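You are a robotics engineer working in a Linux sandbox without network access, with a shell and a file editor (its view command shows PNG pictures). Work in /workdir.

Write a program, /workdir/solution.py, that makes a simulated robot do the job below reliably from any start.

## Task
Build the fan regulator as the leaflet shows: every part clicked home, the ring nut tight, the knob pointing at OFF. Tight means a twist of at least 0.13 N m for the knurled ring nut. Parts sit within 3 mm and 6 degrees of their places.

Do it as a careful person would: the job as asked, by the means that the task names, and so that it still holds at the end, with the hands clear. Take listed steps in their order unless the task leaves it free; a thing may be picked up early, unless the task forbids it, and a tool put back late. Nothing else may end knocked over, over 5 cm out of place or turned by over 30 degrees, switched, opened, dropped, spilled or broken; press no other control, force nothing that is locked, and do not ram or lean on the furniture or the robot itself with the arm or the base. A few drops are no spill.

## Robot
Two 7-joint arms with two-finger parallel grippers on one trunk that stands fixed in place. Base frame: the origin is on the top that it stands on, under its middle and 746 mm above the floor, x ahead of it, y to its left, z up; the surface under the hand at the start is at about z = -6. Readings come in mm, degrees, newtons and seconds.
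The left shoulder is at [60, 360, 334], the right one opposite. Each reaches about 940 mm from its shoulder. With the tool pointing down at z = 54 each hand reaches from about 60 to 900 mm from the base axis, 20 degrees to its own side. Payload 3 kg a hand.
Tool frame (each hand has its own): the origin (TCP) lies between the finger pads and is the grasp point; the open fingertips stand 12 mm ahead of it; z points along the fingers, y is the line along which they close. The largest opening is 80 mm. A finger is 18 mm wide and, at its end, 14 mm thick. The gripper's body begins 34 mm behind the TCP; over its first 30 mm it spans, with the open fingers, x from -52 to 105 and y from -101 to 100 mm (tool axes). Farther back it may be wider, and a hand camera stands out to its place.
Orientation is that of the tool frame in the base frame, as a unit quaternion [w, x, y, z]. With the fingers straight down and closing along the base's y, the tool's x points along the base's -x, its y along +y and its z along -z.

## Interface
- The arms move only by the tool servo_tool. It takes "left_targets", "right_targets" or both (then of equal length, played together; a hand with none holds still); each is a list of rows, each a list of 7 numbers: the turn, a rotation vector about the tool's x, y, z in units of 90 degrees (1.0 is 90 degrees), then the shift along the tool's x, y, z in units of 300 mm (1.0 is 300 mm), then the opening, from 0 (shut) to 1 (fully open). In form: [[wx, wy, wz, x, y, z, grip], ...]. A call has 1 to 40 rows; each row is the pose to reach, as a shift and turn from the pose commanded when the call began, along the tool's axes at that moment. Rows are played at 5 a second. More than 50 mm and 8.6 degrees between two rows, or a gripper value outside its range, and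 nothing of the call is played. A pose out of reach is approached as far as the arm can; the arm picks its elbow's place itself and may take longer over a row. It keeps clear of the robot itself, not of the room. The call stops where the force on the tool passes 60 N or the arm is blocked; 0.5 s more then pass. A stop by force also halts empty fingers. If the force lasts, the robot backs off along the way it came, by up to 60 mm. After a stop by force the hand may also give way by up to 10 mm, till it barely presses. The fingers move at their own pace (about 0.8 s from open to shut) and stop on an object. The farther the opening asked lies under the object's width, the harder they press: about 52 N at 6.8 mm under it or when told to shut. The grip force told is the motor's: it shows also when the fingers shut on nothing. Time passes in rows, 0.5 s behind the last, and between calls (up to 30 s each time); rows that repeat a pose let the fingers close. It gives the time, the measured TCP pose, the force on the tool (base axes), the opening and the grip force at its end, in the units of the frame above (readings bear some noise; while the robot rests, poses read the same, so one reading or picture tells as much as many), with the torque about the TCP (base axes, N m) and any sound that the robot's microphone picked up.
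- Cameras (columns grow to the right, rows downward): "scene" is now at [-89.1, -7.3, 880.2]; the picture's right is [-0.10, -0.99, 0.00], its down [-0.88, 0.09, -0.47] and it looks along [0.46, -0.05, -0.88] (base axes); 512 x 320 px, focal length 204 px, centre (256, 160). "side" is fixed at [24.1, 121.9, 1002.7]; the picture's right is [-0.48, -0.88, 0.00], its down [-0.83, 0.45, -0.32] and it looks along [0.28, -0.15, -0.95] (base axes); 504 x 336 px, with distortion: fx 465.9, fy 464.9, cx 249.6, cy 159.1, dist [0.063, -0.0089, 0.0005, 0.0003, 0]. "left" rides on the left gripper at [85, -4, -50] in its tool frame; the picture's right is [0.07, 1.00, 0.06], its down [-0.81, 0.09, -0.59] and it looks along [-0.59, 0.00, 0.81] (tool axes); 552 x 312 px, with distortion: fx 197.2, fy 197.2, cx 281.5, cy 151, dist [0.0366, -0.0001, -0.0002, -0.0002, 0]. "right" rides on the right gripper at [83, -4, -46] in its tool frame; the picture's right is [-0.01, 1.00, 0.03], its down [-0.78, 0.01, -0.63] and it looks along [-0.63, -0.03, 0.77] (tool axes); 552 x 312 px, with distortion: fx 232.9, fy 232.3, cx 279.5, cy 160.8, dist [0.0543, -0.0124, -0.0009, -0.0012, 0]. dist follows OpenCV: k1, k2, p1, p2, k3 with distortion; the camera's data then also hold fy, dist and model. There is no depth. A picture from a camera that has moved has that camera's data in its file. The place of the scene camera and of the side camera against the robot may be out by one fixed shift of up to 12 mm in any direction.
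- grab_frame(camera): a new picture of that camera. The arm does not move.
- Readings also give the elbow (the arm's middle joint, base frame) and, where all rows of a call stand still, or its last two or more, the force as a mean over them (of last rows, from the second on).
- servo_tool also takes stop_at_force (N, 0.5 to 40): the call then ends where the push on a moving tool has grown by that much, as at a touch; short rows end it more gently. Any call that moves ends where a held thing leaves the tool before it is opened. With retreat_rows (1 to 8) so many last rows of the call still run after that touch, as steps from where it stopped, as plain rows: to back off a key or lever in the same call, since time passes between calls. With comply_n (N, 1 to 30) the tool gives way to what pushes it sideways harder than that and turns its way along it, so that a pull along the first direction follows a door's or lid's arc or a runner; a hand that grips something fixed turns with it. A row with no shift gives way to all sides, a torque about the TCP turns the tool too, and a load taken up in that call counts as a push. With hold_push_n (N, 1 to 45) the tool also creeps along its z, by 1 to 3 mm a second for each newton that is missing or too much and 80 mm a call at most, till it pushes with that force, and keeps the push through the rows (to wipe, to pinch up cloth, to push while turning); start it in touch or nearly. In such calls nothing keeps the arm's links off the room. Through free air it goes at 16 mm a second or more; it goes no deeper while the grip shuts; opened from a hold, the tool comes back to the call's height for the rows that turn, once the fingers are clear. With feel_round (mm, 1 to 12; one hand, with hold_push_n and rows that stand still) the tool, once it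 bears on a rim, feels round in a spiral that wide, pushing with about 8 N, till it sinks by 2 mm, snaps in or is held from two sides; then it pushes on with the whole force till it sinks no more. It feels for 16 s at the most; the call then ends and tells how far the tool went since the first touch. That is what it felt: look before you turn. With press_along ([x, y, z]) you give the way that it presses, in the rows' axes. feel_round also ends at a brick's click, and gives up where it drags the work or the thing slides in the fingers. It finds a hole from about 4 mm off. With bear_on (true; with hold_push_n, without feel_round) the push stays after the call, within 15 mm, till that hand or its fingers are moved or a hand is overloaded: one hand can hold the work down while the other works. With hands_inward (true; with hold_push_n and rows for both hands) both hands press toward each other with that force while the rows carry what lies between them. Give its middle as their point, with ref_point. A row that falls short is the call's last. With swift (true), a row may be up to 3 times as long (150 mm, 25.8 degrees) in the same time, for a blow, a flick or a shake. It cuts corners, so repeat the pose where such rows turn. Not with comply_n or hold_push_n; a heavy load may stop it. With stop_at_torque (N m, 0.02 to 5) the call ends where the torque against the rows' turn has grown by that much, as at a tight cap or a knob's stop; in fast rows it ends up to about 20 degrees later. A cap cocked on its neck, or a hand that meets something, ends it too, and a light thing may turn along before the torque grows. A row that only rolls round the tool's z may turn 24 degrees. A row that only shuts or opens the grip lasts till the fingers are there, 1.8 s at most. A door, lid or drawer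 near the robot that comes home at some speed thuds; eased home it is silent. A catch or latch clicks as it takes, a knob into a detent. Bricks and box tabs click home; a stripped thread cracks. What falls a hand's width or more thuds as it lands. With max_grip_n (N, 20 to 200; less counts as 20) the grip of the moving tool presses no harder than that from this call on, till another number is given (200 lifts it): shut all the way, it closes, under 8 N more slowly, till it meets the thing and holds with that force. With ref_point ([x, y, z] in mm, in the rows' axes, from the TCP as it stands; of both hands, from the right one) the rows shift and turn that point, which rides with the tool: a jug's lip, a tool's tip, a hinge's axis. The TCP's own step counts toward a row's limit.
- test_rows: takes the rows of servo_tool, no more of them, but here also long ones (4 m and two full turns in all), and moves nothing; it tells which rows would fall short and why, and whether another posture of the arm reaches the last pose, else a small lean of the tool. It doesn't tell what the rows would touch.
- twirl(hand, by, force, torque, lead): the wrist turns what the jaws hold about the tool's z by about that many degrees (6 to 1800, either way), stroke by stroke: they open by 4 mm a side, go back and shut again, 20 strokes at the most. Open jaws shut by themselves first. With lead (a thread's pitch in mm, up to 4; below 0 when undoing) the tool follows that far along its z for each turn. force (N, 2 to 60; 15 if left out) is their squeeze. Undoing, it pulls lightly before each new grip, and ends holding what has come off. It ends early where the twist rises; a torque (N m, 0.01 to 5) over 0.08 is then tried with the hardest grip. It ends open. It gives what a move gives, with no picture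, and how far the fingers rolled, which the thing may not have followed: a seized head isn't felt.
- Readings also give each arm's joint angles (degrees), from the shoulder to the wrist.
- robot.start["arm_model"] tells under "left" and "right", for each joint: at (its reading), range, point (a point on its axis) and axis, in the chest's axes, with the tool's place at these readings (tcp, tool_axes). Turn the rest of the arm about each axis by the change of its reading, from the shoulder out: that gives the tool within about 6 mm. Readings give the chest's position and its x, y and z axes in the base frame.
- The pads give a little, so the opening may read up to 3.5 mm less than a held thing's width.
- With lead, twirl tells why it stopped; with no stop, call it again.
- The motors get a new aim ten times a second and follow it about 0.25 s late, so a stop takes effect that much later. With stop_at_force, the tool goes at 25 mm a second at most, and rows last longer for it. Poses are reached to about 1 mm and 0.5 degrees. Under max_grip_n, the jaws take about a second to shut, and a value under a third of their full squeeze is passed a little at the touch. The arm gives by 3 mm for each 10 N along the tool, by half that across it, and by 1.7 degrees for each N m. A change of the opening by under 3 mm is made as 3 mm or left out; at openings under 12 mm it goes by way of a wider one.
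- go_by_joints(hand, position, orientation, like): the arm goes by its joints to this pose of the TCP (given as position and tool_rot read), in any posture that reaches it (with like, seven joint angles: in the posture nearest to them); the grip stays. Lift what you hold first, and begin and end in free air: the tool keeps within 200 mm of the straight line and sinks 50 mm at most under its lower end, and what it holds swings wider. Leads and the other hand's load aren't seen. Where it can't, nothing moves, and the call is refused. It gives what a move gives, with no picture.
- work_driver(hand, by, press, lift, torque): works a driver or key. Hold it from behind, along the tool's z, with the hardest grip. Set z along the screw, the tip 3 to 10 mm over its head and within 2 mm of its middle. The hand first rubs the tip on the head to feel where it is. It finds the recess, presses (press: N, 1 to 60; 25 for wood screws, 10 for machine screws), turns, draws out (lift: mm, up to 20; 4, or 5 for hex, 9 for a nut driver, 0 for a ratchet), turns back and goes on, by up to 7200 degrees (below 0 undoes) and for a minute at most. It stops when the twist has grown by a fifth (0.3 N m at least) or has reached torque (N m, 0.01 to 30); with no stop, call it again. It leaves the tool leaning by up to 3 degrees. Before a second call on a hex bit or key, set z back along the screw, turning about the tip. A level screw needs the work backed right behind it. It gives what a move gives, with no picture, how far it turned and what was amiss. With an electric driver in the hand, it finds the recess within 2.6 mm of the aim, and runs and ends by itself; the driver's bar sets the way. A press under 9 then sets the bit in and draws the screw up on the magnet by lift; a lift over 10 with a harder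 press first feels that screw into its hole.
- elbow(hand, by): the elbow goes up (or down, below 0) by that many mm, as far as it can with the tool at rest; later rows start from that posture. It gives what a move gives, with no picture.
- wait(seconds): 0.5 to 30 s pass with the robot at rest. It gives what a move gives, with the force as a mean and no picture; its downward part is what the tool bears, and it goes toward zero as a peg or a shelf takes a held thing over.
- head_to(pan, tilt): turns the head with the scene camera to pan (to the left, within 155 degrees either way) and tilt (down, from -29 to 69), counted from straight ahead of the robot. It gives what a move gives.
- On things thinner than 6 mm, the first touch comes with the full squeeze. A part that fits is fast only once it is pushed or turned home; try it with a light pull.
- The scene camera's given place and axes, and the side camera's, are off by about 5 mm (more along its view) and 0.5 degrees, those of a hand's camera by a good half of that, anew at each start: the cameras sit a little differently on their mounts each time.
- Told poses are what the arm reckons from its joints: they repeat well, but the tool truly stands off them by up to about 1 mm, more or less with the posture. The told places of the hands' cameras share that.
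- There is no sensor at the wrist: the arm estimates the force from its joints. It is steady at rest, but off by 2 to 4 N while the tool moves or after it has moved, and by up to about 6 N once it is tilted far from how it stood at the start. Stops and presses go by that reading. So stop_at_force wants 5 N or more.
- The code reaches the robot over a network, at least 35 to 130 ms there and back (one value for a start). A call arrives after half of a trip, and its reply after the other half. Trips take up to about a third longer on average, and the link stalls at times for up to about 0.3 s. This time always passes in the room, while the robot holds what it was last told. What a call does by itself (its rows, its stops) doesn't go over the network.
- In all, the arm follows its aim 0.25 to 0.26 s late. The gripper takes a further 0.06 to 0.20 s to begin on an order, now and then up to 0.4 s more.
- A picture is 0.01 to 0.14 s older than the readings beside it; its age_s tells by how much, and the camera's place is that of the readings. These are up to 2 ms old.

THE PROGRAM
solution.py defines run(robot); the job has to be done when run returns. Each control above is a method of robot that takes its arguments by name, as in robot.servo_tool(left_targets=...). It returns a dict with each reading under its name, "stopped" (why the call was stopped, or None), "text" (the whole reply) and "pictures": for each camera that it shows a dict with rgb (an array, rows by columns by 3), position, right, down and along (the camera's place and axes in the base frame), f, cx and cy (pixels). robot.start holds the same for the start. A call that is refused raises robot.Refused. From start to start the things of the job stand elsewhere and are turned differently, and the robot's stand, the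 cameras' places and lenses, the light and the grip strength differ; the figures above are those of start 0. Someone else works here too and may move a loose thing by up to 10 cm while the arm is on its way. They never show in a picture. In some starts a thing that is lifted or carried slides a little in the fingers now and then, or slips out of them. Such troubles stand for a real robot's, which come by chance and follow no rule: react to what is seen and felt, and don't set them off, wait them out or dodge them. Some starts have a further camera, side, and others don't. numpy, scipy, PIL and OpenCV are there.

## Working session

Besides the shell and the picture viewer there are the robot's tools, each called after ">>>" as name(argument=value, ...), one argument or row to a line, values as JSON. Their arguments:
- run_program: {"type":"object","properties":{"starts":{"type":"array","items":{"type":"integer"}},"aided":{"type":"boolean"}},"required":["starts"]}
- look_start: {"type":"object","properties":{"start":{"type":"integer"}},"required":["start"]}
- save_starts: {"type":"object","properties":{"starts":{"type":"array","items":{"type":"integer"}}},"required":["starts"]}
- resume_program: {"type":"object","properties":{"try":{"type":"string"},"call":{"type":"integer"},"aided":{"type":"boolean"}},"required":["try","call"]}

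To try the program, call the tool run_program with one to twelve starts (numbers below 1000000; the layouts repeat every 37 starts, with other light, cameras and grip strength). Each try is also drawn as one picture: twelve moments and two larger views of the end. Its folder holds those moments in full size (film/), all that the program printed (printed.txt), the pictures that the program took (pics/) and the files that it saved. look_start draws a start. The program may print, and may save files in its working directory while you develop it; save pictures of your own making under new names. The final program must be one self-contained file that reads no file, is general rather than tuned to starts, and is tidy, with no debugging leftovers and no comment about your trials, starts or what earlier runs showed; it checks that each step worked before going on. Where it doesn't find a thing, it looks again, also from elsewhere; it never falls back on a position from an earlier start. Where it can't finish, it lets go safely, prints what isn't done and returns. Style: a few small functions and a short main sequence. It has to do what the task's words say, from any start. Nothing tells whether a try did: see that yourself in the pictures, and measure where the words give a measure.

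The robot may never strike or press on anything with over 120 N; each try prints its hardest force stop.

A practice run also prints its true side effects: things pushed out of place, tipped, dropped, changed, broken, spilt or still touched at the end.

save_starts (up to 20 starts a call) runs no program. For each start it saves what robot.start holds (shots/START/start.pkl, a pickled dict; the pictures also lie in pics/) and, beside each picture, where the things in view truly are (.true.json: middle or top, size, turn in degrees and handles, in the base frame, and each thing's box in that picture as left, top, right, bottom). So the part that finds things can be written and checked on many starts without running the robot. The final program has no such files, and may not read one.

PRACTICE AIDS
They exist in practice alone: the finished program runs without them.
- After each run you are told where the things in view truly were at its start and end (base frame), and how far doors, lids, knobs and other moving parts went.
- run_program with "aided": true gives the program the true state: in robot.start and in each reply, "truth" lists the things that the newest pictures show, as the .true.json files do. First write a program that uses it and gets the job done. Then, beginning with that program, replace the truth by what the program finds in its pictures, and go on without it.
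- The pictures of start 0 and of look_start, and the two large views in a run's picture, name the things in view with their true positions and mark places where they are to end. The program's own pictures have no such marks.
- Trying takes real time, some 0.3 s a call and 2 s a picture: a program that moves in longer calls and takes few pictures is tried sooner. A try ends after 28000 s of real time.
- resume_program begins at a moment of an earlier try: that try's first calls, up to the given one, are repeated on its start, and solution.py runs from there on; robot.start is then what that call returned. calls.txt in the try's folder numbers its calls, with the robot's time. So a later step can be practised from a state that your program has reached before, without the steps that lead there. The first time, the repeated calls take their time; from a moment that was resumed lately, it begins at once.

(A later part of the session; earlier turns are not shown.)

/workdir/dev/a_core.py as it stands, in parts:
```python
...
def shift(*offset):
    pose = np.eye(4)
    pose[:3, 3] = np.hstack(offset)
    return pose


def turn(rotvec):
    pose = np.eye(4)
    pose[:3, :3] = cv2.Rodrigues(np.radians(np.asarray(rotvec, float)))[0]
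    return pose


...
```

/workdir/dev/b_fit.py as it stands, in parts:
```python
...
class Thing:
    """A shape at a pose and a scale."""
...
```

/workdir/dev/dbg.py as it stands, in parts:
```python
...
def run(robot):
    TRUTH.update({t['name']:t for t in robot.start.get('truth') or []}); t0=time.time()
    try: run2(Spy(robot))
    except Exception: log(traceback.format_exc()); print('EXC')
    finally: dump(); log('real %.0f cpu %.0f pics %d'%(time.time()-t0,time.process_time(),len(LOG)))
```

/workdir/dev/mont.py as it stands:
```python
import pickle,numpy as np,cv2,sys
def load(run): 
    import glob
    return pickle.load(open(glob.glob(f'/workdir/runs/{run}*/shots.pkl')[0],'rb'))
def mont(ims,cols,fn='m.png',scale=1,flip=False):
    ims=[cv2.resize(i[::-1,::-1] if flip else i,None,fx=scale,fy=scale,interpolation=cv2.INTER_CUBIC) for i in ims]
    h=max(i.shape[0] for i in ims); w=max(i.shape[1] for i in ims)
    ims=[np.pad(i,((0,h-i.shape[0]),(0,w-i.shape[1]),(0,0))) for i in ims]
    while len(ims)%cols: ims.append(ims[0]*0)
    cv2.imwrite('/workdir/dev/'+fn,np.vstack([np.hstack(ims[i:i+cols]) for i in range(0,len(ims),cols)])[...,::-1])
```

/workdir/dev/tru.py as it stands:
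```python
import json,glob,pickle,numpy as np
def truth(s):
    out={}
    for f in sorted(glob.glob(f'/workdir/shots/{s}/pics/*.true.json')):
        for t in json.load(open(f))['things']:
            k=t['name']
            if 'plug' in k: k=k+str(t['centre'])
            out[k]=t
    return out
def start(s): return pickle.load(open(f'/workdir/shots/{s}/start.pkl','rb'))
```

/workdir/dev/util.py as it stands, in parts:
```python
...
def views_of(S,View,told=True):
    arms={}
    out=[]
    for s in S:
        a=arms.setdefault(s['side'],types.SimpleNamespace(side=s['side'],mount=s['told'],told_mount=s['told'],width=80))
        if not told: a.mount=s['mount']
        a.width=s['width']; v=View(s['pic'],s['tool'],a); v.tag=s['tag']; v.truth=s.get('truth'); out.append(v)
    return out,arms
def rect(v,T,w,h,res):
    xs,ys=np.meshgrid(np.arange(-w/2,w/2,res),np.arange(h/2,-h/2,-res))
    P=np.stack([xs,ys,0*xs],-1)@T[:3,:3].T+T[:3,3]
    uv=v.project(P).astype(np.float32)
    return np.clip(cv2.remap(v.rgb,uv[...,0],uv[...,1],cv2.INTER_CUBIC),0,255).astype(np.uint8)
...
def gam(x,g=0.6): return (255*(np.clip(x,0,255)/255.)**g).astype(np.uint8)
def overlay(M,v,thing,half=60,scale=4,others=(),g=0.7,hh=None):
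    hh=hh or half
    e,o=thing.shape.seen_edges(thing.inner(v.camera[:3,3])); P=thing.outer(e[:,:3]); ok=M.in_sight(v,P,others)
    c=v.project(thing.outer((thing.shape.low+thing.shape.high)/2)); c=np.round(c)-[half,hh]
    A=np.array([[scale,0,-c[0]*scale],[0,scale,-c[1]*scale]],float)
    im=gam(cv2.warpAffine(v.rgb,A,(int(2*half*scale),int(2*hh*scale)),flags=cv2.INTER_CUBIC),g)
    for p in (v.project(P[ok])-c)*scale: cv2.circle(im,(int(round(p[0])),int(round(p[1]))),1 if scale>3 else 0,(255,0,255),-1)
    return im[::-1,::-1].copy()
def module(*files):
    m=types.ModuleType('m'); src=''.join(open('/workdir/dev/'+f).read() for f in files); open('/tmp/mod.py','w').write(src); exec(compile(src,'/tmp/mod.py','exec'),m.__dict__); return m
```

>>> run_program(
  starts=[37,35,40,15,19,36,12,22,30,27,8,23],
  aided=true,
)

```text
start 37: the program ran to its end; ended at 240 s after 193 calls; force stops 0; side effects: none; picture: runs/017_start37/film.png
truly, at the start (base frame, mm): dial plate middle [422.0, -267.0, 18.0], turned -12.0 degrees; circuit board middle [364.0, 197.0, 18.0], turned -101.0 degrees; rotary switch middle [226.0, 281.0, 17.0], turned -117.0 degrees; large capacitor middle [297.0, 293.0, 10.0], turned -107.0 degrees; medium capacitor middle [318.0, -100.0, 9.0], turned -39.0 degrees; small capacitor middle [478.0, -59.0, 0.0], turned -16.0 degrees; ceramic resistor middle [287.0, -17.0, 9.0], turned -24.0 degrees; terminal block middle [467.0, -368.0, -2.0], turned -140.0 degrees; regulator cover middle [380.0, -181.0, 21.0], turned 16.0 degrees; knurled ring nut middle [241.0, -378.0, -3.0], turned 78.0 degrees; regulator knob middle [268.0, -56.0, 13.0], turned -100.0 degrees; fan regulator leaflet middle [595.0, 94.0, 126.0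], turned -84.0 degrees; regulator base middle [352.0, -7.0, 14.0], turned -84.0 degrees; regulator kit board middle [342.0, -8.0, 5.0], turned -84.0 degrees; yellow link lead middle [349.0, -523.0, -5.0]
truly, at the end (base frame, mm): dial plate middle [422.0, -267.0, 18.0], turned -12.0 degrees; circuit board middle [364.0, 197.0, 18.0], turned -101.0 degrees; rotary switch middle [226.0, 281.0, 17.0], turned -117.0 degrees; large capacitor middle [297.0, 293.0, 10.0], turned -107.0 degrees; medium capacitor middle [318.0, -100.0, 9.0], turned -39.0 degrees; small capacitor middle [478.0, -59.0, 0.0], turned -16.0 degrees; ceramic resistor middle [287.0, -17.0, 9.0], turned -24.0 degrees; terminal block middle [467.0, -368.0, -2.0], turned -140.0 degrees; regulator cover middle [380.0, -181.0, 21.0], turned 16.0 degrees; knurled ring nut middle [241.0, -378.0, -3.0], turned 78.0 degrees; regulator knob middle [268.0, -56.0, 13.0], turned -100.0 degrees

start 35: the program ran to its end; ended at 241 s after 195 calls; force stops 0; side effects: none; picture: runs/017_start35/film.png
truly, at the start (base frame, mm): dial plate middle [383.0, -288.0, 18.0], turned -7.0 degrees; circuit board middle [424.0, 195.0, 19.0], turned 73.0 degrees; rotary switch middle [208.0, 45.0, 5.0], turned 173.0 degrees; large capacitor middle [534.0, 238.0, -2.0], turned -149.0 degrees; medium capacitor middle [358.0, 130.0, 9.0], turned 33.0 degrees; small capacitor middle [398.0, 108.0, 8.0], turned 131.0 degrees; ceramic resistor middle [290.0, -11.0, 8.0], turned 0.0 degrees; terminal block middle [468.0, -353.0, 0.0], turned -45.0 degrees; regulator cover middle [400.0, -114.0, 21.0], turned 11.0 degrees; knurled ring nut middle [178.0, -259.0, -4.0], turned -23.0 degrees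; regulator knob middle [206.0, -45.0, 1.0], turned 55.0 degrees; fan regulator leaflet middle [599.0, -78.0, 125.0], turned -97.0 degrees; regulator base middle [364.0, -8.0, 14.0], turned -96.0 degrees; regulator kit board middle [354.0, -7.0, 4.0], turned -96.0 degrees
truly, at the end (base frame, mm): dial plate middle [383.0, -288.0, 18.0], turned -7.0 degrees; circuit board middle [424.0, 195.0, 19.0], turned 73.0 degrees; rotary switch middle [208.0, 45.0, 5.0], turned 173.0 degrees; large capacitor middle [534.0, 238.0, -2.0], turned -149.0 degrees; medium capacitor middle [358.0, 130.0, 9.0], turned 33.0 degrees; small capacitor middle [398.0, 108.0, 8.0], turned 131.0 degrees; ceramic resistor middle [290.0, -11.0, 8.0], turned 0.0 degrees; terminal block middle [468.0, -353.0, 0.0], turned -45.0 degrees; regulator cover middle [400.0, -114.0, 21.0], turned 11.0 degrees; knurled ring nut middle [178.0, -259.0, -4.0], turned -23.0 degrees; regulator knob middle [206.0, -45.0, 1.0], turned 55.0 degrees

start 40: the program ran to its end; ended at 240 s after 190 calls; force stops 0; side effects: none; picture: runs/017_start40/film.png
truly, at the start (base frame, mm): dial plate middle [369.0, -245.0, 20.0], turned 9.0 degrees; circuit board middle [407.0, 241.0, 21.0], turned -96.0 degrees; rotary switch middle [268.0, 202.0, 19.0], turned -10.0 degrees; large capacitor middle [241.0, 366.0, 1.0], turned 147.0 degrees; medium capacitor middle [504.0, 212.0, 0.0], turned 172.0 degrees; small capacitor middle [350.0, 276.0, 10.0], turned 64.0 degrees; ceramic resistor middle [413.0, -288.0, 11.0], turned 89.0 degrees; terminal block middle [196.0, 24.0, 0.0], turned 25.0 degrees; regulator cover middle [446.0, -89.0, 23.0], turned -77.0 degrees; knurled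 ring nut middle [221.0, -271.0, 10.0], turned -21.0 degrees; regulator knob middle [192.0, -126.0, 10.0], turned 107.0 degrees; fan regulator leaflet middle [615.0, 12.0, 127.0], turned -97.0 degrees; regulator base middle [352.0, 38.0, 16.0], turned -96.0 degrees; yellow link plug middle [230.0, -469.0, 0.0], turned 34.0 degrees; regulator kit board middle [342.0, 39.0, 7.0], turned -96.0 degrees
truly, at the end (base frame, mm): dial plate middle [369.0, -245.0, 20.0], turned 9.0 degrees; circuit board middle [407.0, 241.0, 21.0], turned -96.0 degrees; rotary switch middle [268.0, 202.0, 19.0], turned -10.0 degrees; large capacitor middle [241.0, 366.0, 1.0], turned 147.0 degrees; medium capacitor middle [504.0, 212.0, 0.0], turned 172.0 degrees; small capacitor middle [350.0, 276.0, 10.0], turned 64.0 degrees; ceramic resistor middle [413.0, -288.0, 11.0], turned 89.0 degrees; terminal block middle [196.0, 24.0, 0.0], turned 25.0 degrees; regulator cover middle [446.0, -89.0, 23.0], turned -77.0 degrees; knurled ring nut middle [221.0, -271.0, 10.0], turned -21.0 degrees; regulator knob middle [192.0, -126.0, 10.0], turned 107.0 degrees

start 15: the program ran to its end; ended at 222 s after 181 calls; force stops 0; side effects: none; picture: runs/017_start15/film.png
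truly, at the start (base frame, mm): dial plate middle [358.0, -283.0, 18.0], turned 4.0 degrees; circuit board middle [435.0, 181.0, 19.0], turned -88.0 degrees; rotary switch middle [412.0, 333.0, 3.0], turned -7.0 degrees; large capacitor middle [419.0, 276.0, 10.0], turned 139.0 degrees; medium capacitor middle [504.0, -67.0, -2.0], turned -90.0 degrees; small capacitor middle [502.0, 31.0, -3.0], turned -4.0 degrees; ceramic resistor middle [284.0, 43.0, 9.0], turned -153.0 degrees; terminal block middle [263.0, -104.0, 10.0], turned 135.0 degrees; regulator cover middle [341.0, -163.0, 21.0], turned 38.0 degrees; knurled ring nut middle [183.0, -350.0, -3.0], turned -6.0 degrees; regulator knob middle [231.0, -116.0, 13.0], turned 81.0 degrees; fan regulator leaflet middle [622.0, -44.0, 126.0], turned -102.0 degrees; regulator base middle [364.0, -14.0, 14.0], turned -101.0 degrees; regulator kit board middle [355.0, -12.0, 5.0], turned -101.0 degrees; yellow link lead middle [259.0, -534.0, -4.0]
truly, at the end (base frame, mm): dial plate middle [358.0, -283.0, 18.0], turned 4.0 degrees; circuit board middle [435.0, 181.0, 19.0], turned -88.0 degrees; rotary switch middle [412.0, 333.0, 3.0], turned -7.0 degrees; large capacitor middle [419.0, 276.0, 10.0], turned 139.0 degrees; medium capacitor middle [504.0, -67.0, -2.0], turned -90.0 degrees; small capacitor middle [502.0, 31.0, -3.0], turned -4.0 degrees; ceramic resistor middle [284.0, 43.0, 9.0], turned -153.0 degrees; terminal block middle [263.0, -104.0, 10.0], turned 135.0 degrees; regulator cover middle [341.0, -163.0, 21.0], turned 38.0 degrees; knurled ring nut middle [183.0, -350.0, -3.0], turned -6.0 degrees; regulator knob middle [231.0, -116.0, 13.0], turned 81.0 degrees

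start 19: the program ran to its end; ended at 236 s after 193 calls; force stops 1, the hardest at 75 N; side effects: none; picture: runs/017_start19/film.png
truly, at the start (base frame, mm): dial plate middle [436.0, -256.0, 18.0], turned 5.0 degrees; circuit board middle [374.0, 243.0, 19.0], turned 127.0 degrees; rotary switch middle [220.0, 24.0, 8.0], turned -158.0 degrees; large capacitor middle [231.0, 318.0, 10.0], turned 67.0 degrees; medium capacitor middle [451.0, 136.0, 9.0], turned 20.0 degrees; small capacitor middle [455.0, -304.0, 8.0], turned 105.0 degrees; ceramic resistor middle [260.0, -200.0, 9.0], turned 120.0 degrees; terminal block middle [419.0, 124.0, 9.0], turned -63.0 degrees; regulator cover middle [397.0, -146.0, 21.0], turned -45.0 degrees; knurled ring nut middle [255.0, -291.0, 8.0], turned 101.0 degrees; regulator knob middle [235.0, -60.0, 13.0], turned -93.0 degrees; fan regulator leaflet middle [606.0, 89.0, 125.0], turned -85.0 degrees; yellow link lead middle [374.0, -520.0, -6.0]; yellow link plug middle [303.0, -468.0, -3.0], turned 62.0 degrees; regulator base middle [358.0, 22.0, 14.0], turned -85.0 degrees; yellow link plug middle [304.0, -519.0, -3.0], turned 60.0 degrees
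truly, at the end (base frame, mm): dial plate middle [436.0, -256.0, 18.0], turned 5.0 degrees; circuit board middle [374.0, 243.0, 19.0], turned 127.0 degrees; rotary switch middle [220.0, 24.0, 8.0], turned -158.0 degrees; large capacitor middle [231.0, 318.0, 10.0], turned 68.0 degrees; medium capacitor middle [451.0, 136.0, 9.0], turned 21.0 degrees; small capacitor middle [455.0, -304.0, 8.0], turned 106.0 degrees; ceramic resistor middle [260.0, -200.0, 9.0], turned 121.0 degrees; terminal block middle [419.0, 124.0, 9.0], turned -64.0 degrees; regulator cover middle [231.0, -123.0, 21.0], turned -9.0 degrees; knurled ring nut middle [255.0, -291.0, 8.0], turned 101.0 degrees; regulator knob middle [198.0, -55.0, 6.0], turned -101.0 degrees

start 36: the program ran to its end; ended at 262 s after 206 calls; force stops 0; side effects: none; picture: runs/017_start36/film.png
truly, at the start (base frame, mm): dial plate middle [417.0, -243.0, 17.0], turned -172.0 degrees; circuit board middle [367.0, 246.0, 18.0], turned 83.0 degrees; rotary switch middle [246.0, 288.0, 16.0], turned 1.0 degrees; large capacitor middle [267.0, 363.0, 10.0], turned 97.0 degrees; medium capacitor middle [411.0, 115.0, 9.0], turned 94.0 degrees; small capacitor middle [462.0, 194.0, -4.0], turned -175.0 degrees; ceramic resistor middle [208.0, -129.0, -4.0], turned -147.0 degrees; terminal block middle [409.0, -334.0, -3.0], turned -178.0 degrees; regulator cover middle [386.0, -142.0, 21.0], turned 142.0 degrees; knurled ring nut middle [234.0, -267.0, 2.0], turned 91.0 degrees; regulator knob middle [266.0, -16.0, 13.0], turned 140.0 degrees; fan regulator leaflet middle [601.0, 14.0, 125.0], turned -87.0 degrees; yellow link lead middle [352.0, -499.0, -6.0]; yellow link plug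 middle [273.0, -490.0, -3.0], turned 95.0 degrees; regulator base middle [346.0, 28.0, 14.0], turned -85.0 degrees; regulator kit board middle [336.0, 27.0, 4.0], turned -85.0 degrees
truly, at the end (base frame, mm): dial plate middle [417.0, -243.0, 17.0], turned -172.0 degrees; circuit board middle [367.0, 246.0, 18.0], turned 83.0 degrees; rotary switch middle [246.0, 288.0, 16.0], turned 1.0 degrees; large capacitor middle [267.0, 363.0, 10.0], turned 97.0 degrees; medium capacitor middle [411.0, 115.0, 9.0], turned 94.0 degrees; small capacitor middle [462.0, 194.0, -4.0], turned -175.0 degrees; ceramic resistor middle [208.0, -129.0, -4.0], turned -147.0 degrees; terminal block middle [409.0, -334.0, -3.0], turned -178.0 degrees; regulator cover middle [386.0, -142.0, 21.0], turned 142.0 degrees; knurled ring nut middle [234.0, -267.0, 2.0], turned 91.0 degrees; regulator knob middle [266.0, -16.0, 13.0], turned 140.0 degrees

start 12: the program ran to its end; ended at 247 s after 195 calls; force stops 0; side effects: none; picture: runs/017_start12/film.png
truly, at the start (base frame, mm): dial plate middle [327.0, -275.0, 17.0], turned -169.0 degrees; circuit board middle [430.0, 211.0, 18.0], turned -119.0 degrees; rotary switch middle [400.0, 339.0, 16.0], turned 123.0 degrees; large capacitor middle [348.0, 277.0, 9.0], turned 146.0 degrees; medium capacitor middle [352.0, 146.0, 8.0], turned -66.0 degrees; small capacitor middle [255.0, -108.0, 7.0], turned -79.0 degrees; ceramic resistor middle [251.0, -61.0, 8.0], turned 2.0 degrees; terminal block middle [249.0, -315.0, 8.0], turned -114.0 degrees; regulator cover middle [337.0, -144.0, 20.0], turned -131.0 degrees; knurled ring nut middle [206.0, -256.0, 7.0], turned 172.0 degrees; regulator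 knob middle [166.0, -126.0, 7.0], turned -133.0 degrees; fan regulator leaflet middle [585.0, -100.0, 124.0], turned -103.0 degrees; regulator base middle [345.0, 9.0, 13.0], turned -103.0 degrees; regulator kit board middle [335.0, 11.0, 3.0], turned -103.0 degrees
truly, at the end (base frame, mm): dial plate middle [327.0, -275.0, 17.0], turned -169.0 degrees; circuit board middle [430.0, 211.0, 18.0], turned -119.0 degrees; rotary switch middle [400.0, 339.0, 16.0], turned 123.0 degrees; large capacitor middle [348.0, 277.0, 9.0], turned 146.0 degrees; medium capacitor middle [352.0, 146.0, 8.0], turned -66.0 degrees; small capacitor middle [255.0, -108.0, 7.0], turned -79.0 degrees; ceramic resistor middle [251.0, -61.0, 8.0], turned 2.0 degrees; terminal block middle [249.0, -315.0, 8.0], turned -114.0 degrees; regulator cover middle [337.0, -144.0, 20.0], turned -131.0 degrees; knurled ring nut middle [206.0, -256.0, 7.0], turned 172.0 degrees; regulator knob middle [166.0, -126.0, 7.0], turned -133.0 degrees

start 22: the program ran to its end; ended at 219 s after 193 calls; force stops 0; side effects: none; picture: runs/017_start22/film.png
truly, at the start (base frame, mm): dial plate middle [420.0, -315.0, 23.0], turned -14.0 degrees; circuit board middle [395.0, 172.0, 24.0], turned 92.0 degrees; rotary switch middle [288.0, 273.0, 22.0], turned -161.0 degrees; large capacitor middle [195.0, 217.0, 4.0], turned 160.0 degrees; medium capacitor middle [299.0, 188.0, 14.0], turned 123.0 degrees; small capacitor middle [369.0, -194.0, 14.0], turned 152.0 degrees; ceramic resistor middle [366.0, -284.0, 14.0], turned 147.0 degrees; terminal block middle [367.0, -381.0, 14.0], turned -101.0 degrees; regulator cover middle [456.0, -18.0, 26.0], turned -85.0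 degrees; knurled ring nut middle [292.0, -347.0, 13.0], turned -76.0 degrees; regulator knob middle [219.0, -158.0, 12.0], turned -95.0 degrees; fan regulator leaflet middle [611.0, 53.0, 130.0], turned -89.0 degrees; yellow link lead middle [338.0, -547.0, 0.0]; regulator base middle [363.0, -40.0, 19.0], turned -89.0 degrees; yellow link plug middle [259.0, -529.0, 3.0], turned 95.0 degrees; regulator kit board middle [353.0, -40.0, 10.0], turned -89.0 degrees
truly, at the end (base frame, mm): dial plate middle [420.0, -315.0, 23.0], turned -14.0 degrees; circuit board middle [395.0, 172.0, 24.0], turned 92.0 degrees; rotary switch middle [288.0, 273.0, 22.0], turned -161.0 degrees; large capacitor middle [195.0, 217.0, 4.0], turned 160.0 degrees; medium capacitor middle [299.0, 188.0, 14.0], turned 122.0 degrees; small capacitor middle [369.0, -194.0, 14.0], turned 151.0 degrees; ceramic resistor middle [366.0, -284.0, 14.0], turned 147.0 degrees; terminal block middle [367.0, -381.0, 14.0], turned -101.0 degrees; regulator cover middle [456.0, -18.0, 26.0], turned -85.0 degrees; knurled ring nut middle [305.0, -258.0, 13.0], turned -74.0 degrees; regulator knob middle [219.0, -158.0, 12.0], turned -95.0 degrees

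start 30: the program ran to its end; ended at 229 s after 187 calls; force stops 0; side effects: none; picture: runs/017_start30/film.png
truly, at the start (base frame, mm): dial plate middle [433.0, -216.0, 20.0], turned -12.0 degrees; circuit board middle [337.0, 247.0, 21.0], turned -76.0 degrees; rotary switch middle [202.0, 286.0, 19.0], turned 101.0 degrees; large capacitor middle [168.0, 273.0, 12.0], turned 173.0 degrees; medium capacitor middle [400.0, 24.0, 11.0], turned -27.0 degrees; small capacitor middle [381.0, 79.0, 11.0], turned -176.0 degrees; ceramic resistor middle [258.0, -197.0, 11.0], turned -150.0 degrees; terminal block middle [472.0, -253.0, 11.0], turned 52.0 degrees; regulator cover middle [405.0, -125.0, 23.0], turned -162.0 degrees; knurled ring nut middle [325.0, -289.0, 10.0], turned -74.0 degrees; regulator knob middle [199.0, -56.0, 9.0], turned -59.0 degrees; fan regulator leaflet middle [600.0, -15.0, 128.0], turned -79.0 degrees; yellow link lead middle [372.0, -494.0, -3.0]; yellow link plug middle [292.0, -463.0, 0.0], turned 108.0 degrees; regulator base middle [335.0, 36.0, 16.0], turned -80.0 degrees; regulator kit board middle [326.0, 35.0, 7.0], turned -80.0 degrees
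truly, at the end (base frame, mm): dial plate middle [433.0, -216.0, 20.0], turned -12.0 degrees; circuit board middle [337.0, 247.0, 21.0], turned -76.0 degrees; rotary switch middle [202.0, 286.0, 19.0], turned 101.0 degrees; large capacitor middle [168.0, 273.0, 12.0], turned 173.0 degrees; medium capacitor middle [400.0, 24.0, 11.0], turned -27.0 degrees; small capacitor middle [381.0, 79.0, 11.0], turned -176.0 degrees; ceramic resistor middle [258.0, -197.0, 11.0], turned -150.0 degrees; terminal block middle [472.0, -253.0, 11.0], turned 52.0 degrees; regulator cover middle [405.0, -125.0, 23.0], turned -162.0 degrees; knurled ring nut middle [325.0, -289.0, 10.0], turned -74.0 degrees; regulator knob middle [199.0, -56.0, 9.0], turned -59.0 degrees

start 27: the program ran to its end; ended at 232 s after 196 calls; force stops 0; side effects: none; picture: runs/017_start27/film.png
truly, at the start (base frame, mm): dial plate middle [409.0, -103.0, 21.0], turned -158.0 degrees; circuit board middle [384.0, 363.0, 22.0], turned -85.0 degrees; rotary switch middle [264.0, 525.0, 9.0], turned 105.0 degrees; large capacitor middle [248.0, 417.0, 13.0], turned 7.0 degrees; medium capacitor middle [285.0, 380.0, 12.0], turned 160.0 degrees; small capacitor middle [329.0, 253.0, 11.0], turned 179.0 degrees; ceramic resistor middle [237.0, 2.0, 12.0], turned -155.0 degrees; terminal block middle [250.0, 167.0, 12.0], turned -47.0 degrees; regulator cover middle [374.0, -4.0, 24.0], turned 80.0 degrees; knurled ring nut middle [278.0, -124.0, 11.0], turned -154.0 degrees; regulator knob middle [193.0, 120.0, 5.0], turned -11.0 degrees; fan regulator leaflet middle [599.0, 198.0, 129.0], turned -91.0 degrees; yellow link lead middle [267.0, 687.0, -2.0]; regulator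 base middle [354.0, 162.0, 17.0], turned -88.0 degrees; regulator kit board middle [345.0, 162.0, 8.0], turned -88.0 degrees
truly, at the end (base frame, mm): dial plate middle [409.0, -103.0, 21.0], turned -158.0 degrees; circuit board middle [384.0, 363.0, 22.0], turned -85.0 degrees; rotary switch middle [264.0, 525.0, 9.0], turned 105.0 degrees; large capacitor middle [248.0, 417.0, 13.0], turned 7.0 degrees; medium capacitor middle [285.0, 380.0, 12.0], turned 160.0 degrees; small capacitor middle [329.0, 253.0, 11.0], turned 179.0 degrees; ceramic resistor middle [237.0, 2.0, 12.0], turned -155.0 degrees; terminal block middle [250.0, 167.0, 12.0], turned -47.0 degrees; regulator cover middle [374.0, -4.0, 24.0], turned 80.0 degrees; knurled ring nut middle [278.0, -124.0, 11.0], turned -154.0 degrees; regulator knob middle [193.0, 120.0, 5.0], turned -11.0 degrees

start 8: the program ran to its end; ended at 223 s after 192 calls; force stops 0; side effects: none; picture: runs/017_start8/film.png
truly, at the start (base frame, mm): dial plate middle [316.0, -251.0, 16.0], turned -165.0 degrees; circuit board middle [409.0, 209.0, 17.0], turned 108.0 degrees; rotary switch middle [261.0, 28.0, 15.0], turned 114.0 degrees; large capacitor middle [256.0, 98.0, 8.0], turned 105.0 degrees; medium capacitor middle [361.0, 103.0, 7.0], turned -163.0 degrees; small capacitor middle [252.0, -249.0, 6.0], turned 41.0 degrees; ceramic resistor middle [188.0, 92.0, -5.0], turned -85.0 degrees; terminal block middle [451.0, 140.0, 7.0], turned 4.0 degrees; regulator cover middle [338.0, -134.0, 19.0], turned -165.0 degrees; knurled ring nut middle [107.0, -251.0, -6.0], turned -89.0 degrees; regulator knob middle [151.0, -17.0, -1.0], turned 71.0 degrees; fan regulator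 leaflet middle [573.0, -46.0, 123.0], turned -106.0 degrees; regulator base middle [328.0, 22.0, 12.0], turned -102.0 degrees; regulator kit board middle [319.0, 24.0, 2.0], turned -102.0 degrees
truly, at the end (base frame, mm): dial plate middle [316.0, -251.0, 16.0], turned -165.0 degrees; circuit board middle [409.0, 209.0, 17.0], turned 108.0 degrees; rotary switch middle [261.0, 28.0, 15.0], turned 114.0 degrees; large capacitor middle [256.0, 98.0, 8.0], turned 105.0 degrees; medium capacitor middle [361.0, 103.0, 7.0], turned -163.0 degrees; small capacitor middle [252.0, -249.0, 6.0], turned 41.0 degrees; ceramic resistor middle [188.0, 92.0, -5.0], turned -85.0 degrees; terminal block middle [451.0, 140.0, 7.0], turned 4.0 degrees; regulator cover middle [338.0, -134.0, 19.0], turned -165.0 degrees; knurled ring nut middle [107.0, -251.0, -6.0], turned -89.0 degrees; regulator knob middle [151.0, -17.0, -1.0], turned 71.0 degrees

start 23: the program ran to its end; ended at 244 s after 198 calls; force stops 0; side effects: none; picture: runs/017_start23/film.png
truly, at the start (base frame, mm): dial plate middle [427.0, -231.0, 20.0], turned 180.0 degrees; circuit board middle [358.0, 248.0, 21.0], turned 100.0 degrees; rotary switch middle [270.0, 256.0, 19.0], turned 48.0 degrees; large capacitor middle [248.0, 333.0, 13.0], turned 48.0 degrees; medium capacitor middle [347.0, 142.0, 12.0], turned -114.0 degrees; small capacitor middle [418.0, 128.0, 11.0], turned -161.0 degrees; ceramic resistor middle [235.0, 15.0, 11.0], turned -70.0 degrees; terminal block middle [192.0, 44.0, 0.0], turned -168.0 degrees; regulator cover middle [387.0, -92.0, 24.0], turned -169.0 degrees; knurled ring nut middle [240.0, -376.0, -1.0], turned 178.0 degrees; regulator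 knob middle [216.0, -86.0, 10.0], turned -164.0 degrees; fan regulator leaflet middle [596.0, 90.0, 128.0], turned -86.0 degrees; regulator base middle [345.0, 33.0, 16.0], turned -83.0 degrees; regulator kit board middle [335.0, 32.0, 7.0], turned -83.0 degrees; yellow link plug middle [317.0, -458.0, 0.0], turned 31.0 degrees; yellow link plug middle [277.0, -470.0, 0.0], turned 36.0 degrees
truly, at the end (base frame, mm): dial plate middle [427.0, -231.0, 20.0], turned 180.0 degrees; circuit board middle [358.0, 248.0, 21.0], turned 100.0 degrees; rotary switch middle [270.0, 256.0, 19.0], turned 48.0 degrees; large capacitor middle [248.0, 333.0, 13.0], turned 48.0 degrees; medium capacitor middle [347.0, 142.0, 12.0], turned -114.0 degrees; small capacitor middle [418.0, 128.0, 11.0], turned -161.0 degrees; ceramic resistor middle [235.0, 15.0, 11.0], turned -70.0 degrees; terminal block middle [192.0, 44.0, 0.0], turned -168.0 degrees; regulator cover middle [387.0, -92.0, 24.0], turned -169.0 degrees; knurled ring nut middle [240.0, -376.0, -1.0], turned 178.0 degrees; regulator knob middle [216.0, -86.0, 10.0], turned -164.0 degrees
```

```bash
cd /workdir/dev; for s in 37 35 40 15 19 36 12 22 30 27 8 23; do echo "== $s: $(cat ../runs/017_start$s/log.txt | grep -E '^(left|right|real)| [0-2]$|short|missed|UNW' | sed 's/  */ /g; s/\([0-9]\.[0-9][0-9][0-9]\)[0-9]*/\1/g' | tr '\n' ';')"; done; grep -n -B6 -A3 "force" ../runs/017_start19/spy.txt | cut -c1-220; python - <<'E'
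from util import *
for r,name in (('017_start19','regulator cover'),('017_start22','knurled ring nut')):
    last=None
    for i,s in enumerate(load(r)):
        t={x['name']:x for x in s['truth']}.get(name)
        if t and (last is None or np.abs(np.subtract(t['centre'],last)).max()>2 or s['tag'] in name): print(i,s['tag'],s['t'],s['tool'][:3,3],t['centre'],t['yaw']); last=t['centre']
E
```

```text
== 37: right 7 0.657 [351.65 -7.26 5.13] [ 0. 0. -84.2] 0.916 0.921 [-1.33 3.39 -2.59];left 7 0.669 [351.81 -7.09 5.25] [ 0. 0. -84.27] 0.917 0.921 [-0.67 -2.47 -1.27]; travel missed left [ 246.89 -357.94 50.25] [ 245.2 -357.4 47.9] [55.7 53.7 21.4 89.6 -1.9 25.8 33.6] None;ring nut 1;real 162 cpu 7 pics 55;
== 35: right 7 0.647 [363.97 -8.48 4.28] [ -0. -0. -95.81] 0.964 0.976 [ 2.19 1.56 -1.47];left 7 0.613 [364.49 -7.98 4.71] [ -0. -0. -96.14] 0.972 0.976 [-0.89 -3.22 -2.77];ring nut 2;real 160 cpu 7 pics 56;
== 40: right 7 0.581 [351.48 37.79 6.94] [ -0. -0. -95.92] 0.964 0.968 [0.32 1.14 0.29];large capacitor 2;left 7 0.635 [351.52 37.55 7.09] [ -0. -0. -95.98] 0.962 0.968 [-0.52 0.92 1.44];real 164 cpu 7 pics 56;
== 15: right 7 0.669 [363.97 -14.42 4.88] [ -0. -0. -100.53] 0.930 0.937 [ 0.31 1.63 -3.2 ];medium capacitor 2;left 7 0.650 [364.13 -14.4 5.21] [ -0. -0. -100.68] 0.935 0.937 [ 0.74 -1.06 -0.18];ring nut 0;real 149 cpu 7 pics 53;
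== 19: right 7 0.676 [358.58 22.5 4.56] [ 0. 0. -84.92] 0.991 1.0 [ 2.25 2.22 -3.12]; short right [223.67 339.62 73.24] [ 76.73 59.93 0. 60.75 0.27 74.34 -94.24] 39 row 38: the arm would meet the other arm; short by; short right [223.67 339.62 73.24] [ 76.73 59.93 0. 60.75 0.27 74.34 -94.24] 33 row 31: the arm would meet the other arm; short by; short right [223.67 339.62 73.24] [ 76.73 59.93 0. 60.75 0.27 74.34 -94.24] 23 row 22: the arm would meet the other arm; short by; travel missed right [224.11 265.93 89.65] [222.4 265.2 91.8] [ 75.3 33.9 -0.6 124. -3.8 -8.3 -22.3] None;large capacitor 1; travel missed right [ 286.78 -206.21 38.66] [ 288. -206.2 47.4] [ 45. 6.5 -11.7 165.1 35.5 27.3 4.6] None; travel missed right [ 275. -176.96 38.66] [ 281.8 -168.6 46.6] [ 56.4 9.1 -13.3 160.6 -4. 30.6 -16.3] None;ceramic resistor 0;left 7 0.701 [358.06 22.05 4.25] [ 0. 0. -85.35] 0.991 1.0 [ 1.03 -0.2 -3.39];real 165 cpu 7 pics 52;
== 36: right 7 0.621 [345.25 28.38 4.01] [ 0. 0. -85.03] 0.972 0.984 [-2.5 0.62 3.25]; travel missed right [ 375.57 -360.15 659.06] [ 377.2 -361.9 657.9] [ 43.3 -37. -22.6 99.5 -14.7 114.6 18.2] None; UNWIND right [ 377.2 -361.9 657.9] [ 43.3 -37. -22.6 99.5 -14.7 114.6 18.2];left 7 0.540 [345.87 27.83 4.38] [ 0. 0. -84.7] 0.973 0.984 [ 0.25 -0.74 0.13];real 174 cpu 7 pics 57;
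== 12: right 7 0.693 [344.86 8.56 3.8 ] [ -0. -0. -102.83] 0.970 0.976 [ 3.53 0.23 -2.12];left 7 0.615 [344.39 9.15 3.5 ] [ -0. -0. -102.73] 0.971 0.976 [-0.12 -0.53 -2.44]; travel missed left [ 238.68 -265.62 86.01] [ 241. -266.4 87.1] [ 74.2 35.2 -1.4 122.5 -6.3 -8.2 -19.3] None;terminal block 2;real 167 cpu 7 pics 56;
== 22: right 7 0.586 [362.43 -40.1 11.13] [ 0. 0. -88.49] 0.970 0.976 [ 0.53 -1.11 -0.79];left 7 0.581 [363.18 -39.62 9.82] [ 0. 0. -88.63] 0.972 0.976 [ 2.84 -0.32 2.44]; travel missed left [375.55 359.94 659.05] [377.4 357.5 659.4] [ 6.9 -31.8 -3.4 99.8 -2.4 112. 2.7] None; UNWIND left [377.4 357.5 659.4] [ 6.9 -31.8 -3.4 99.8 -2.4 112. 2.7];real 148 cpu 7 pics 57;
== 30: right 7 0.638 [335.03 36.06 6.93] [ 0. 0. -79.72] 0.935 0.945 [ 3.06 -1.1 0.26];rotary switch 2;large capacitor 1;left 7 0.626 [335.56 35.62 7.33] [ 0. 0. -80.28] 0.936 0.945 [-3.06 0.87 -1.97]; travel missed left [375.42 360.35 658.94] [374.3 361.8 657.2] [ 18.3 -33.4 -10.1 100.6 -6.2 112. 7.7] None; UNWIND left [374.2 361.8 657.2] [ 18.3 -33.4 -10.1 100.7 -6.2 112. 7.7];real 153 cpu 7 pics 54;
== 27: right 7 0.611 [354.4 161.97 8.63] [ 0. 0. -87.68] 0.929 0.937 [ 1.27 2.05 -4.1 ];large capacitor 1;left 7 0.661 [354.37 161.62 8.1 ] [ 0. 0. -88.17] 0.936 0.937 [-0.08 0.69 -2.28];real 157 cpu 7 pics 55;
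== 8: right 7 0.628 [328.79 22.11 2.7 ] [ -0. -0. -102.78] 0.953 0.960 [-0.26 -0.54 -1.33];left 7 0.679 [328.59 22.14 2.72] [ -0. -0. -102.66] 0.953 0.960 [-5.38 -0.73 1.99];ring nut 1;real 154 cpu 7 pics 55;
== 23: right 7 0.689 [345.14 33.76 7.36] [ 0. 0. -83.05] 0.955 0.968 [-1.7 -0.78 0.49];left 7 0.633 [345.3 34.23 7.31] [ 0. 0. -82.99] 0.959 0.968 [ 0.8 -2.68 3.05]; travel missed left [ 227.27 -384.84 69.92] [ 230.4 -385. 68.8] [ 46. 75.7 57.8 62.3 -61. 69.9 -72. ] None;ring nut 1;real 165 cpu 7 pics 55;
26-61 t81 servo_tool r {'right_targets': 15} [256.7, 330.8, 40.5] [1.0, -0.9, -1.3] [-0.17, 0.32, -0.06] 79.9 0.0 [70, 64, 1, 59, 12, 73, 35]  
27-62 t82 wait r {'seconds': 0.5} [256.7, 330.7, 40.5] [1.0, -0.8, -1.2] [-0.17, 0.32, -0.06] 79.9 0.1 [70, 64, 1, 59, 12, 73, 35]  
28-65 t86 servo_tool r {'right_targets': 20} [287.8, -206.2, 47.5] [-3.6, -6.1, 31.4] [1.25, -0.06, -0.04] 79.6 0.1 [45, 6, -12, 165, 35, 27, 5]  
29-66 t88 wait r {'seconds': 0.5} [288.0, -206.2, 47.4] [-3.3, -5.6, 30.7] [1.21, -0.06, 0.01] 79.6 0.1 [45, 6, -12, 165, 36, 27, 5]  
30-68 t91 servo_tool r {'right_targets': 13} [282.4, -168.5, 46.9] [16.3, 3.3, 50.4] [1.2, 1.86, -0.49] 79.2 0.0 [56, 9, -13, 161, -4, 30, -16]  
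31-69 t92 wait r {'seconds': 0.5} [281.8, -168.6, 46.6] [14.5, 3.0, 50.6] [1.2, 1.9, -0.46] 79.2 0.1 [56, 9, -13, 161, -4, 31, -16]  
32:71 t94 servo_tool r {'right_targets': 13} [275.2, -169.2, 45.3] [0.6, -0.3, 3.7] [-0.04, 0.33, 0.2] 79.9 0.0 [54, 9, -11, 161, -2, 31, -24] stopped in row 4 (right hand): the force on the tool passed its limit at 75 N
33-73 t97 servo_tool r {'right_targets': 13} [323.8, -135.0, 81.2] [1.4, -1.5, -0.1] [0.06, 0.17, 0.05] 79.9 0.1 [58, 6, -17, 156, 1, 33, 43]  {'stops so far': '1, the hardest at 75 N'}
34-76 t100 servo_tool r {'right_targets': 12} [320.0, -122.3, 79.0] [2.0, -0.8, -1.3] [-0.14, 0.3, -0.02] 79.9 0.0 [52, 7, -9, 154, 2, 34, -26]  {'stops so far': '1, the hardest at 75 N'}
35-79 t103 servo_tool r {'right_targets': 12} [305.9, -120.7, 81.9] [1.4, -0.9, -1.1] [0.0, 0.35, 0.02] 79.9 0.0 [46, 5, -2, 156, 1, 34, -94]  {'stops so far': '1, the hardest at 75 N'}
0 survey 13.3 [ 287.14 -330.97  202.92] [397.0, -146.0, 21.0] -45.0
11 small capacitor 55.5 [ 473.66 -322.34   54.22] [300.0, -143.0, 21.0] -45.0
15 cover 96.8 [ 323.91 -134.97   81.13] [231.0, -123.0, 21.0] -9.0
16 cover 100.1 [ 320.02 -122.02   79.09] [231.0, -123.0, 21.0] -9.0
17 cover 103.3 [ 305.53 -120.64   82.08] [231.0, -123.0, 21.0] -9.0
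0 survey 13.3 [ 290.26 -326.67  194.82] [292.0, -347.0, 13.0] -76.0
29 ring nut 113.6 [ 317.13 -362.71   37.55] [302.0, -282.0, 13.0] -75.0
30 ring nut 116.9 [ 315.41 -328.49   38.85] [305.0, -258.0, 13.0] -74.0
31 ring nut 120.7 [ 317.23 -331.36   69.59] [305.0, -258.0, 13.0] -74.0
```

```bash
cd /workdir/dev; cat > data.py <<'E'
from util import *
import tru as TR, os
RUNS=[f'017_start{s}' for s in (37,35,40,15,19,36,12,22,30,27,8,23)]
TN={'cover':'regulator cover','ring nut':'knurled ring nut','knob':'regulator knob'}
def get(M,run,told=False):
    S=load(run); V,arms=views_of(S,M.View,told=told); n=int(run.split('start')[1]); T=dict(TR.truth(n))
    first={}
    for v in V:
        for t in v.truth or []: first.setdefault(t['name'],t)
    T.update(first)
    for v in V: T={**T,**{t['name']:t for t in v.truth or []}}; v.T=T
    b=T['regulator base']; N=M.Thing(M.NEST,M.shift(*b['centre'][:2],b['foot_top_z'][0])@M.turn(b['yaw']*M.Z),b['size'][0]/128-0.005)
    return V,arms,N
E
python - <<'E'
from data import *
M=module('a_core.py','b_fit.py','c_kit.py')
ims=[]
for r in RUNS:
    V,arms,N=get(M,r); l=V[0].T['fan regulator leaflet']; vs=[v for v in V if v.tag=='leaf']
    L0=M.shift(*l['centre'][:2],l['foot_top_z'][0])@M.turn(l['yaw']*M.Z)
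    th=M.Thing(M.LEAFLET,L0@M.shift(0,-96,0)@M.turn(62*M.X))
    if r in RUNS[:1]: raw=[overlay(M,v,th,276,1.2,hh=156) for v in vs]
    ims.append(gam(rect(vs[0],th.pose@M.shift(0,148,0),460,330,0.7),.8))
mont(raw+ims[:10],3)
E
```

```text
(no output)
```

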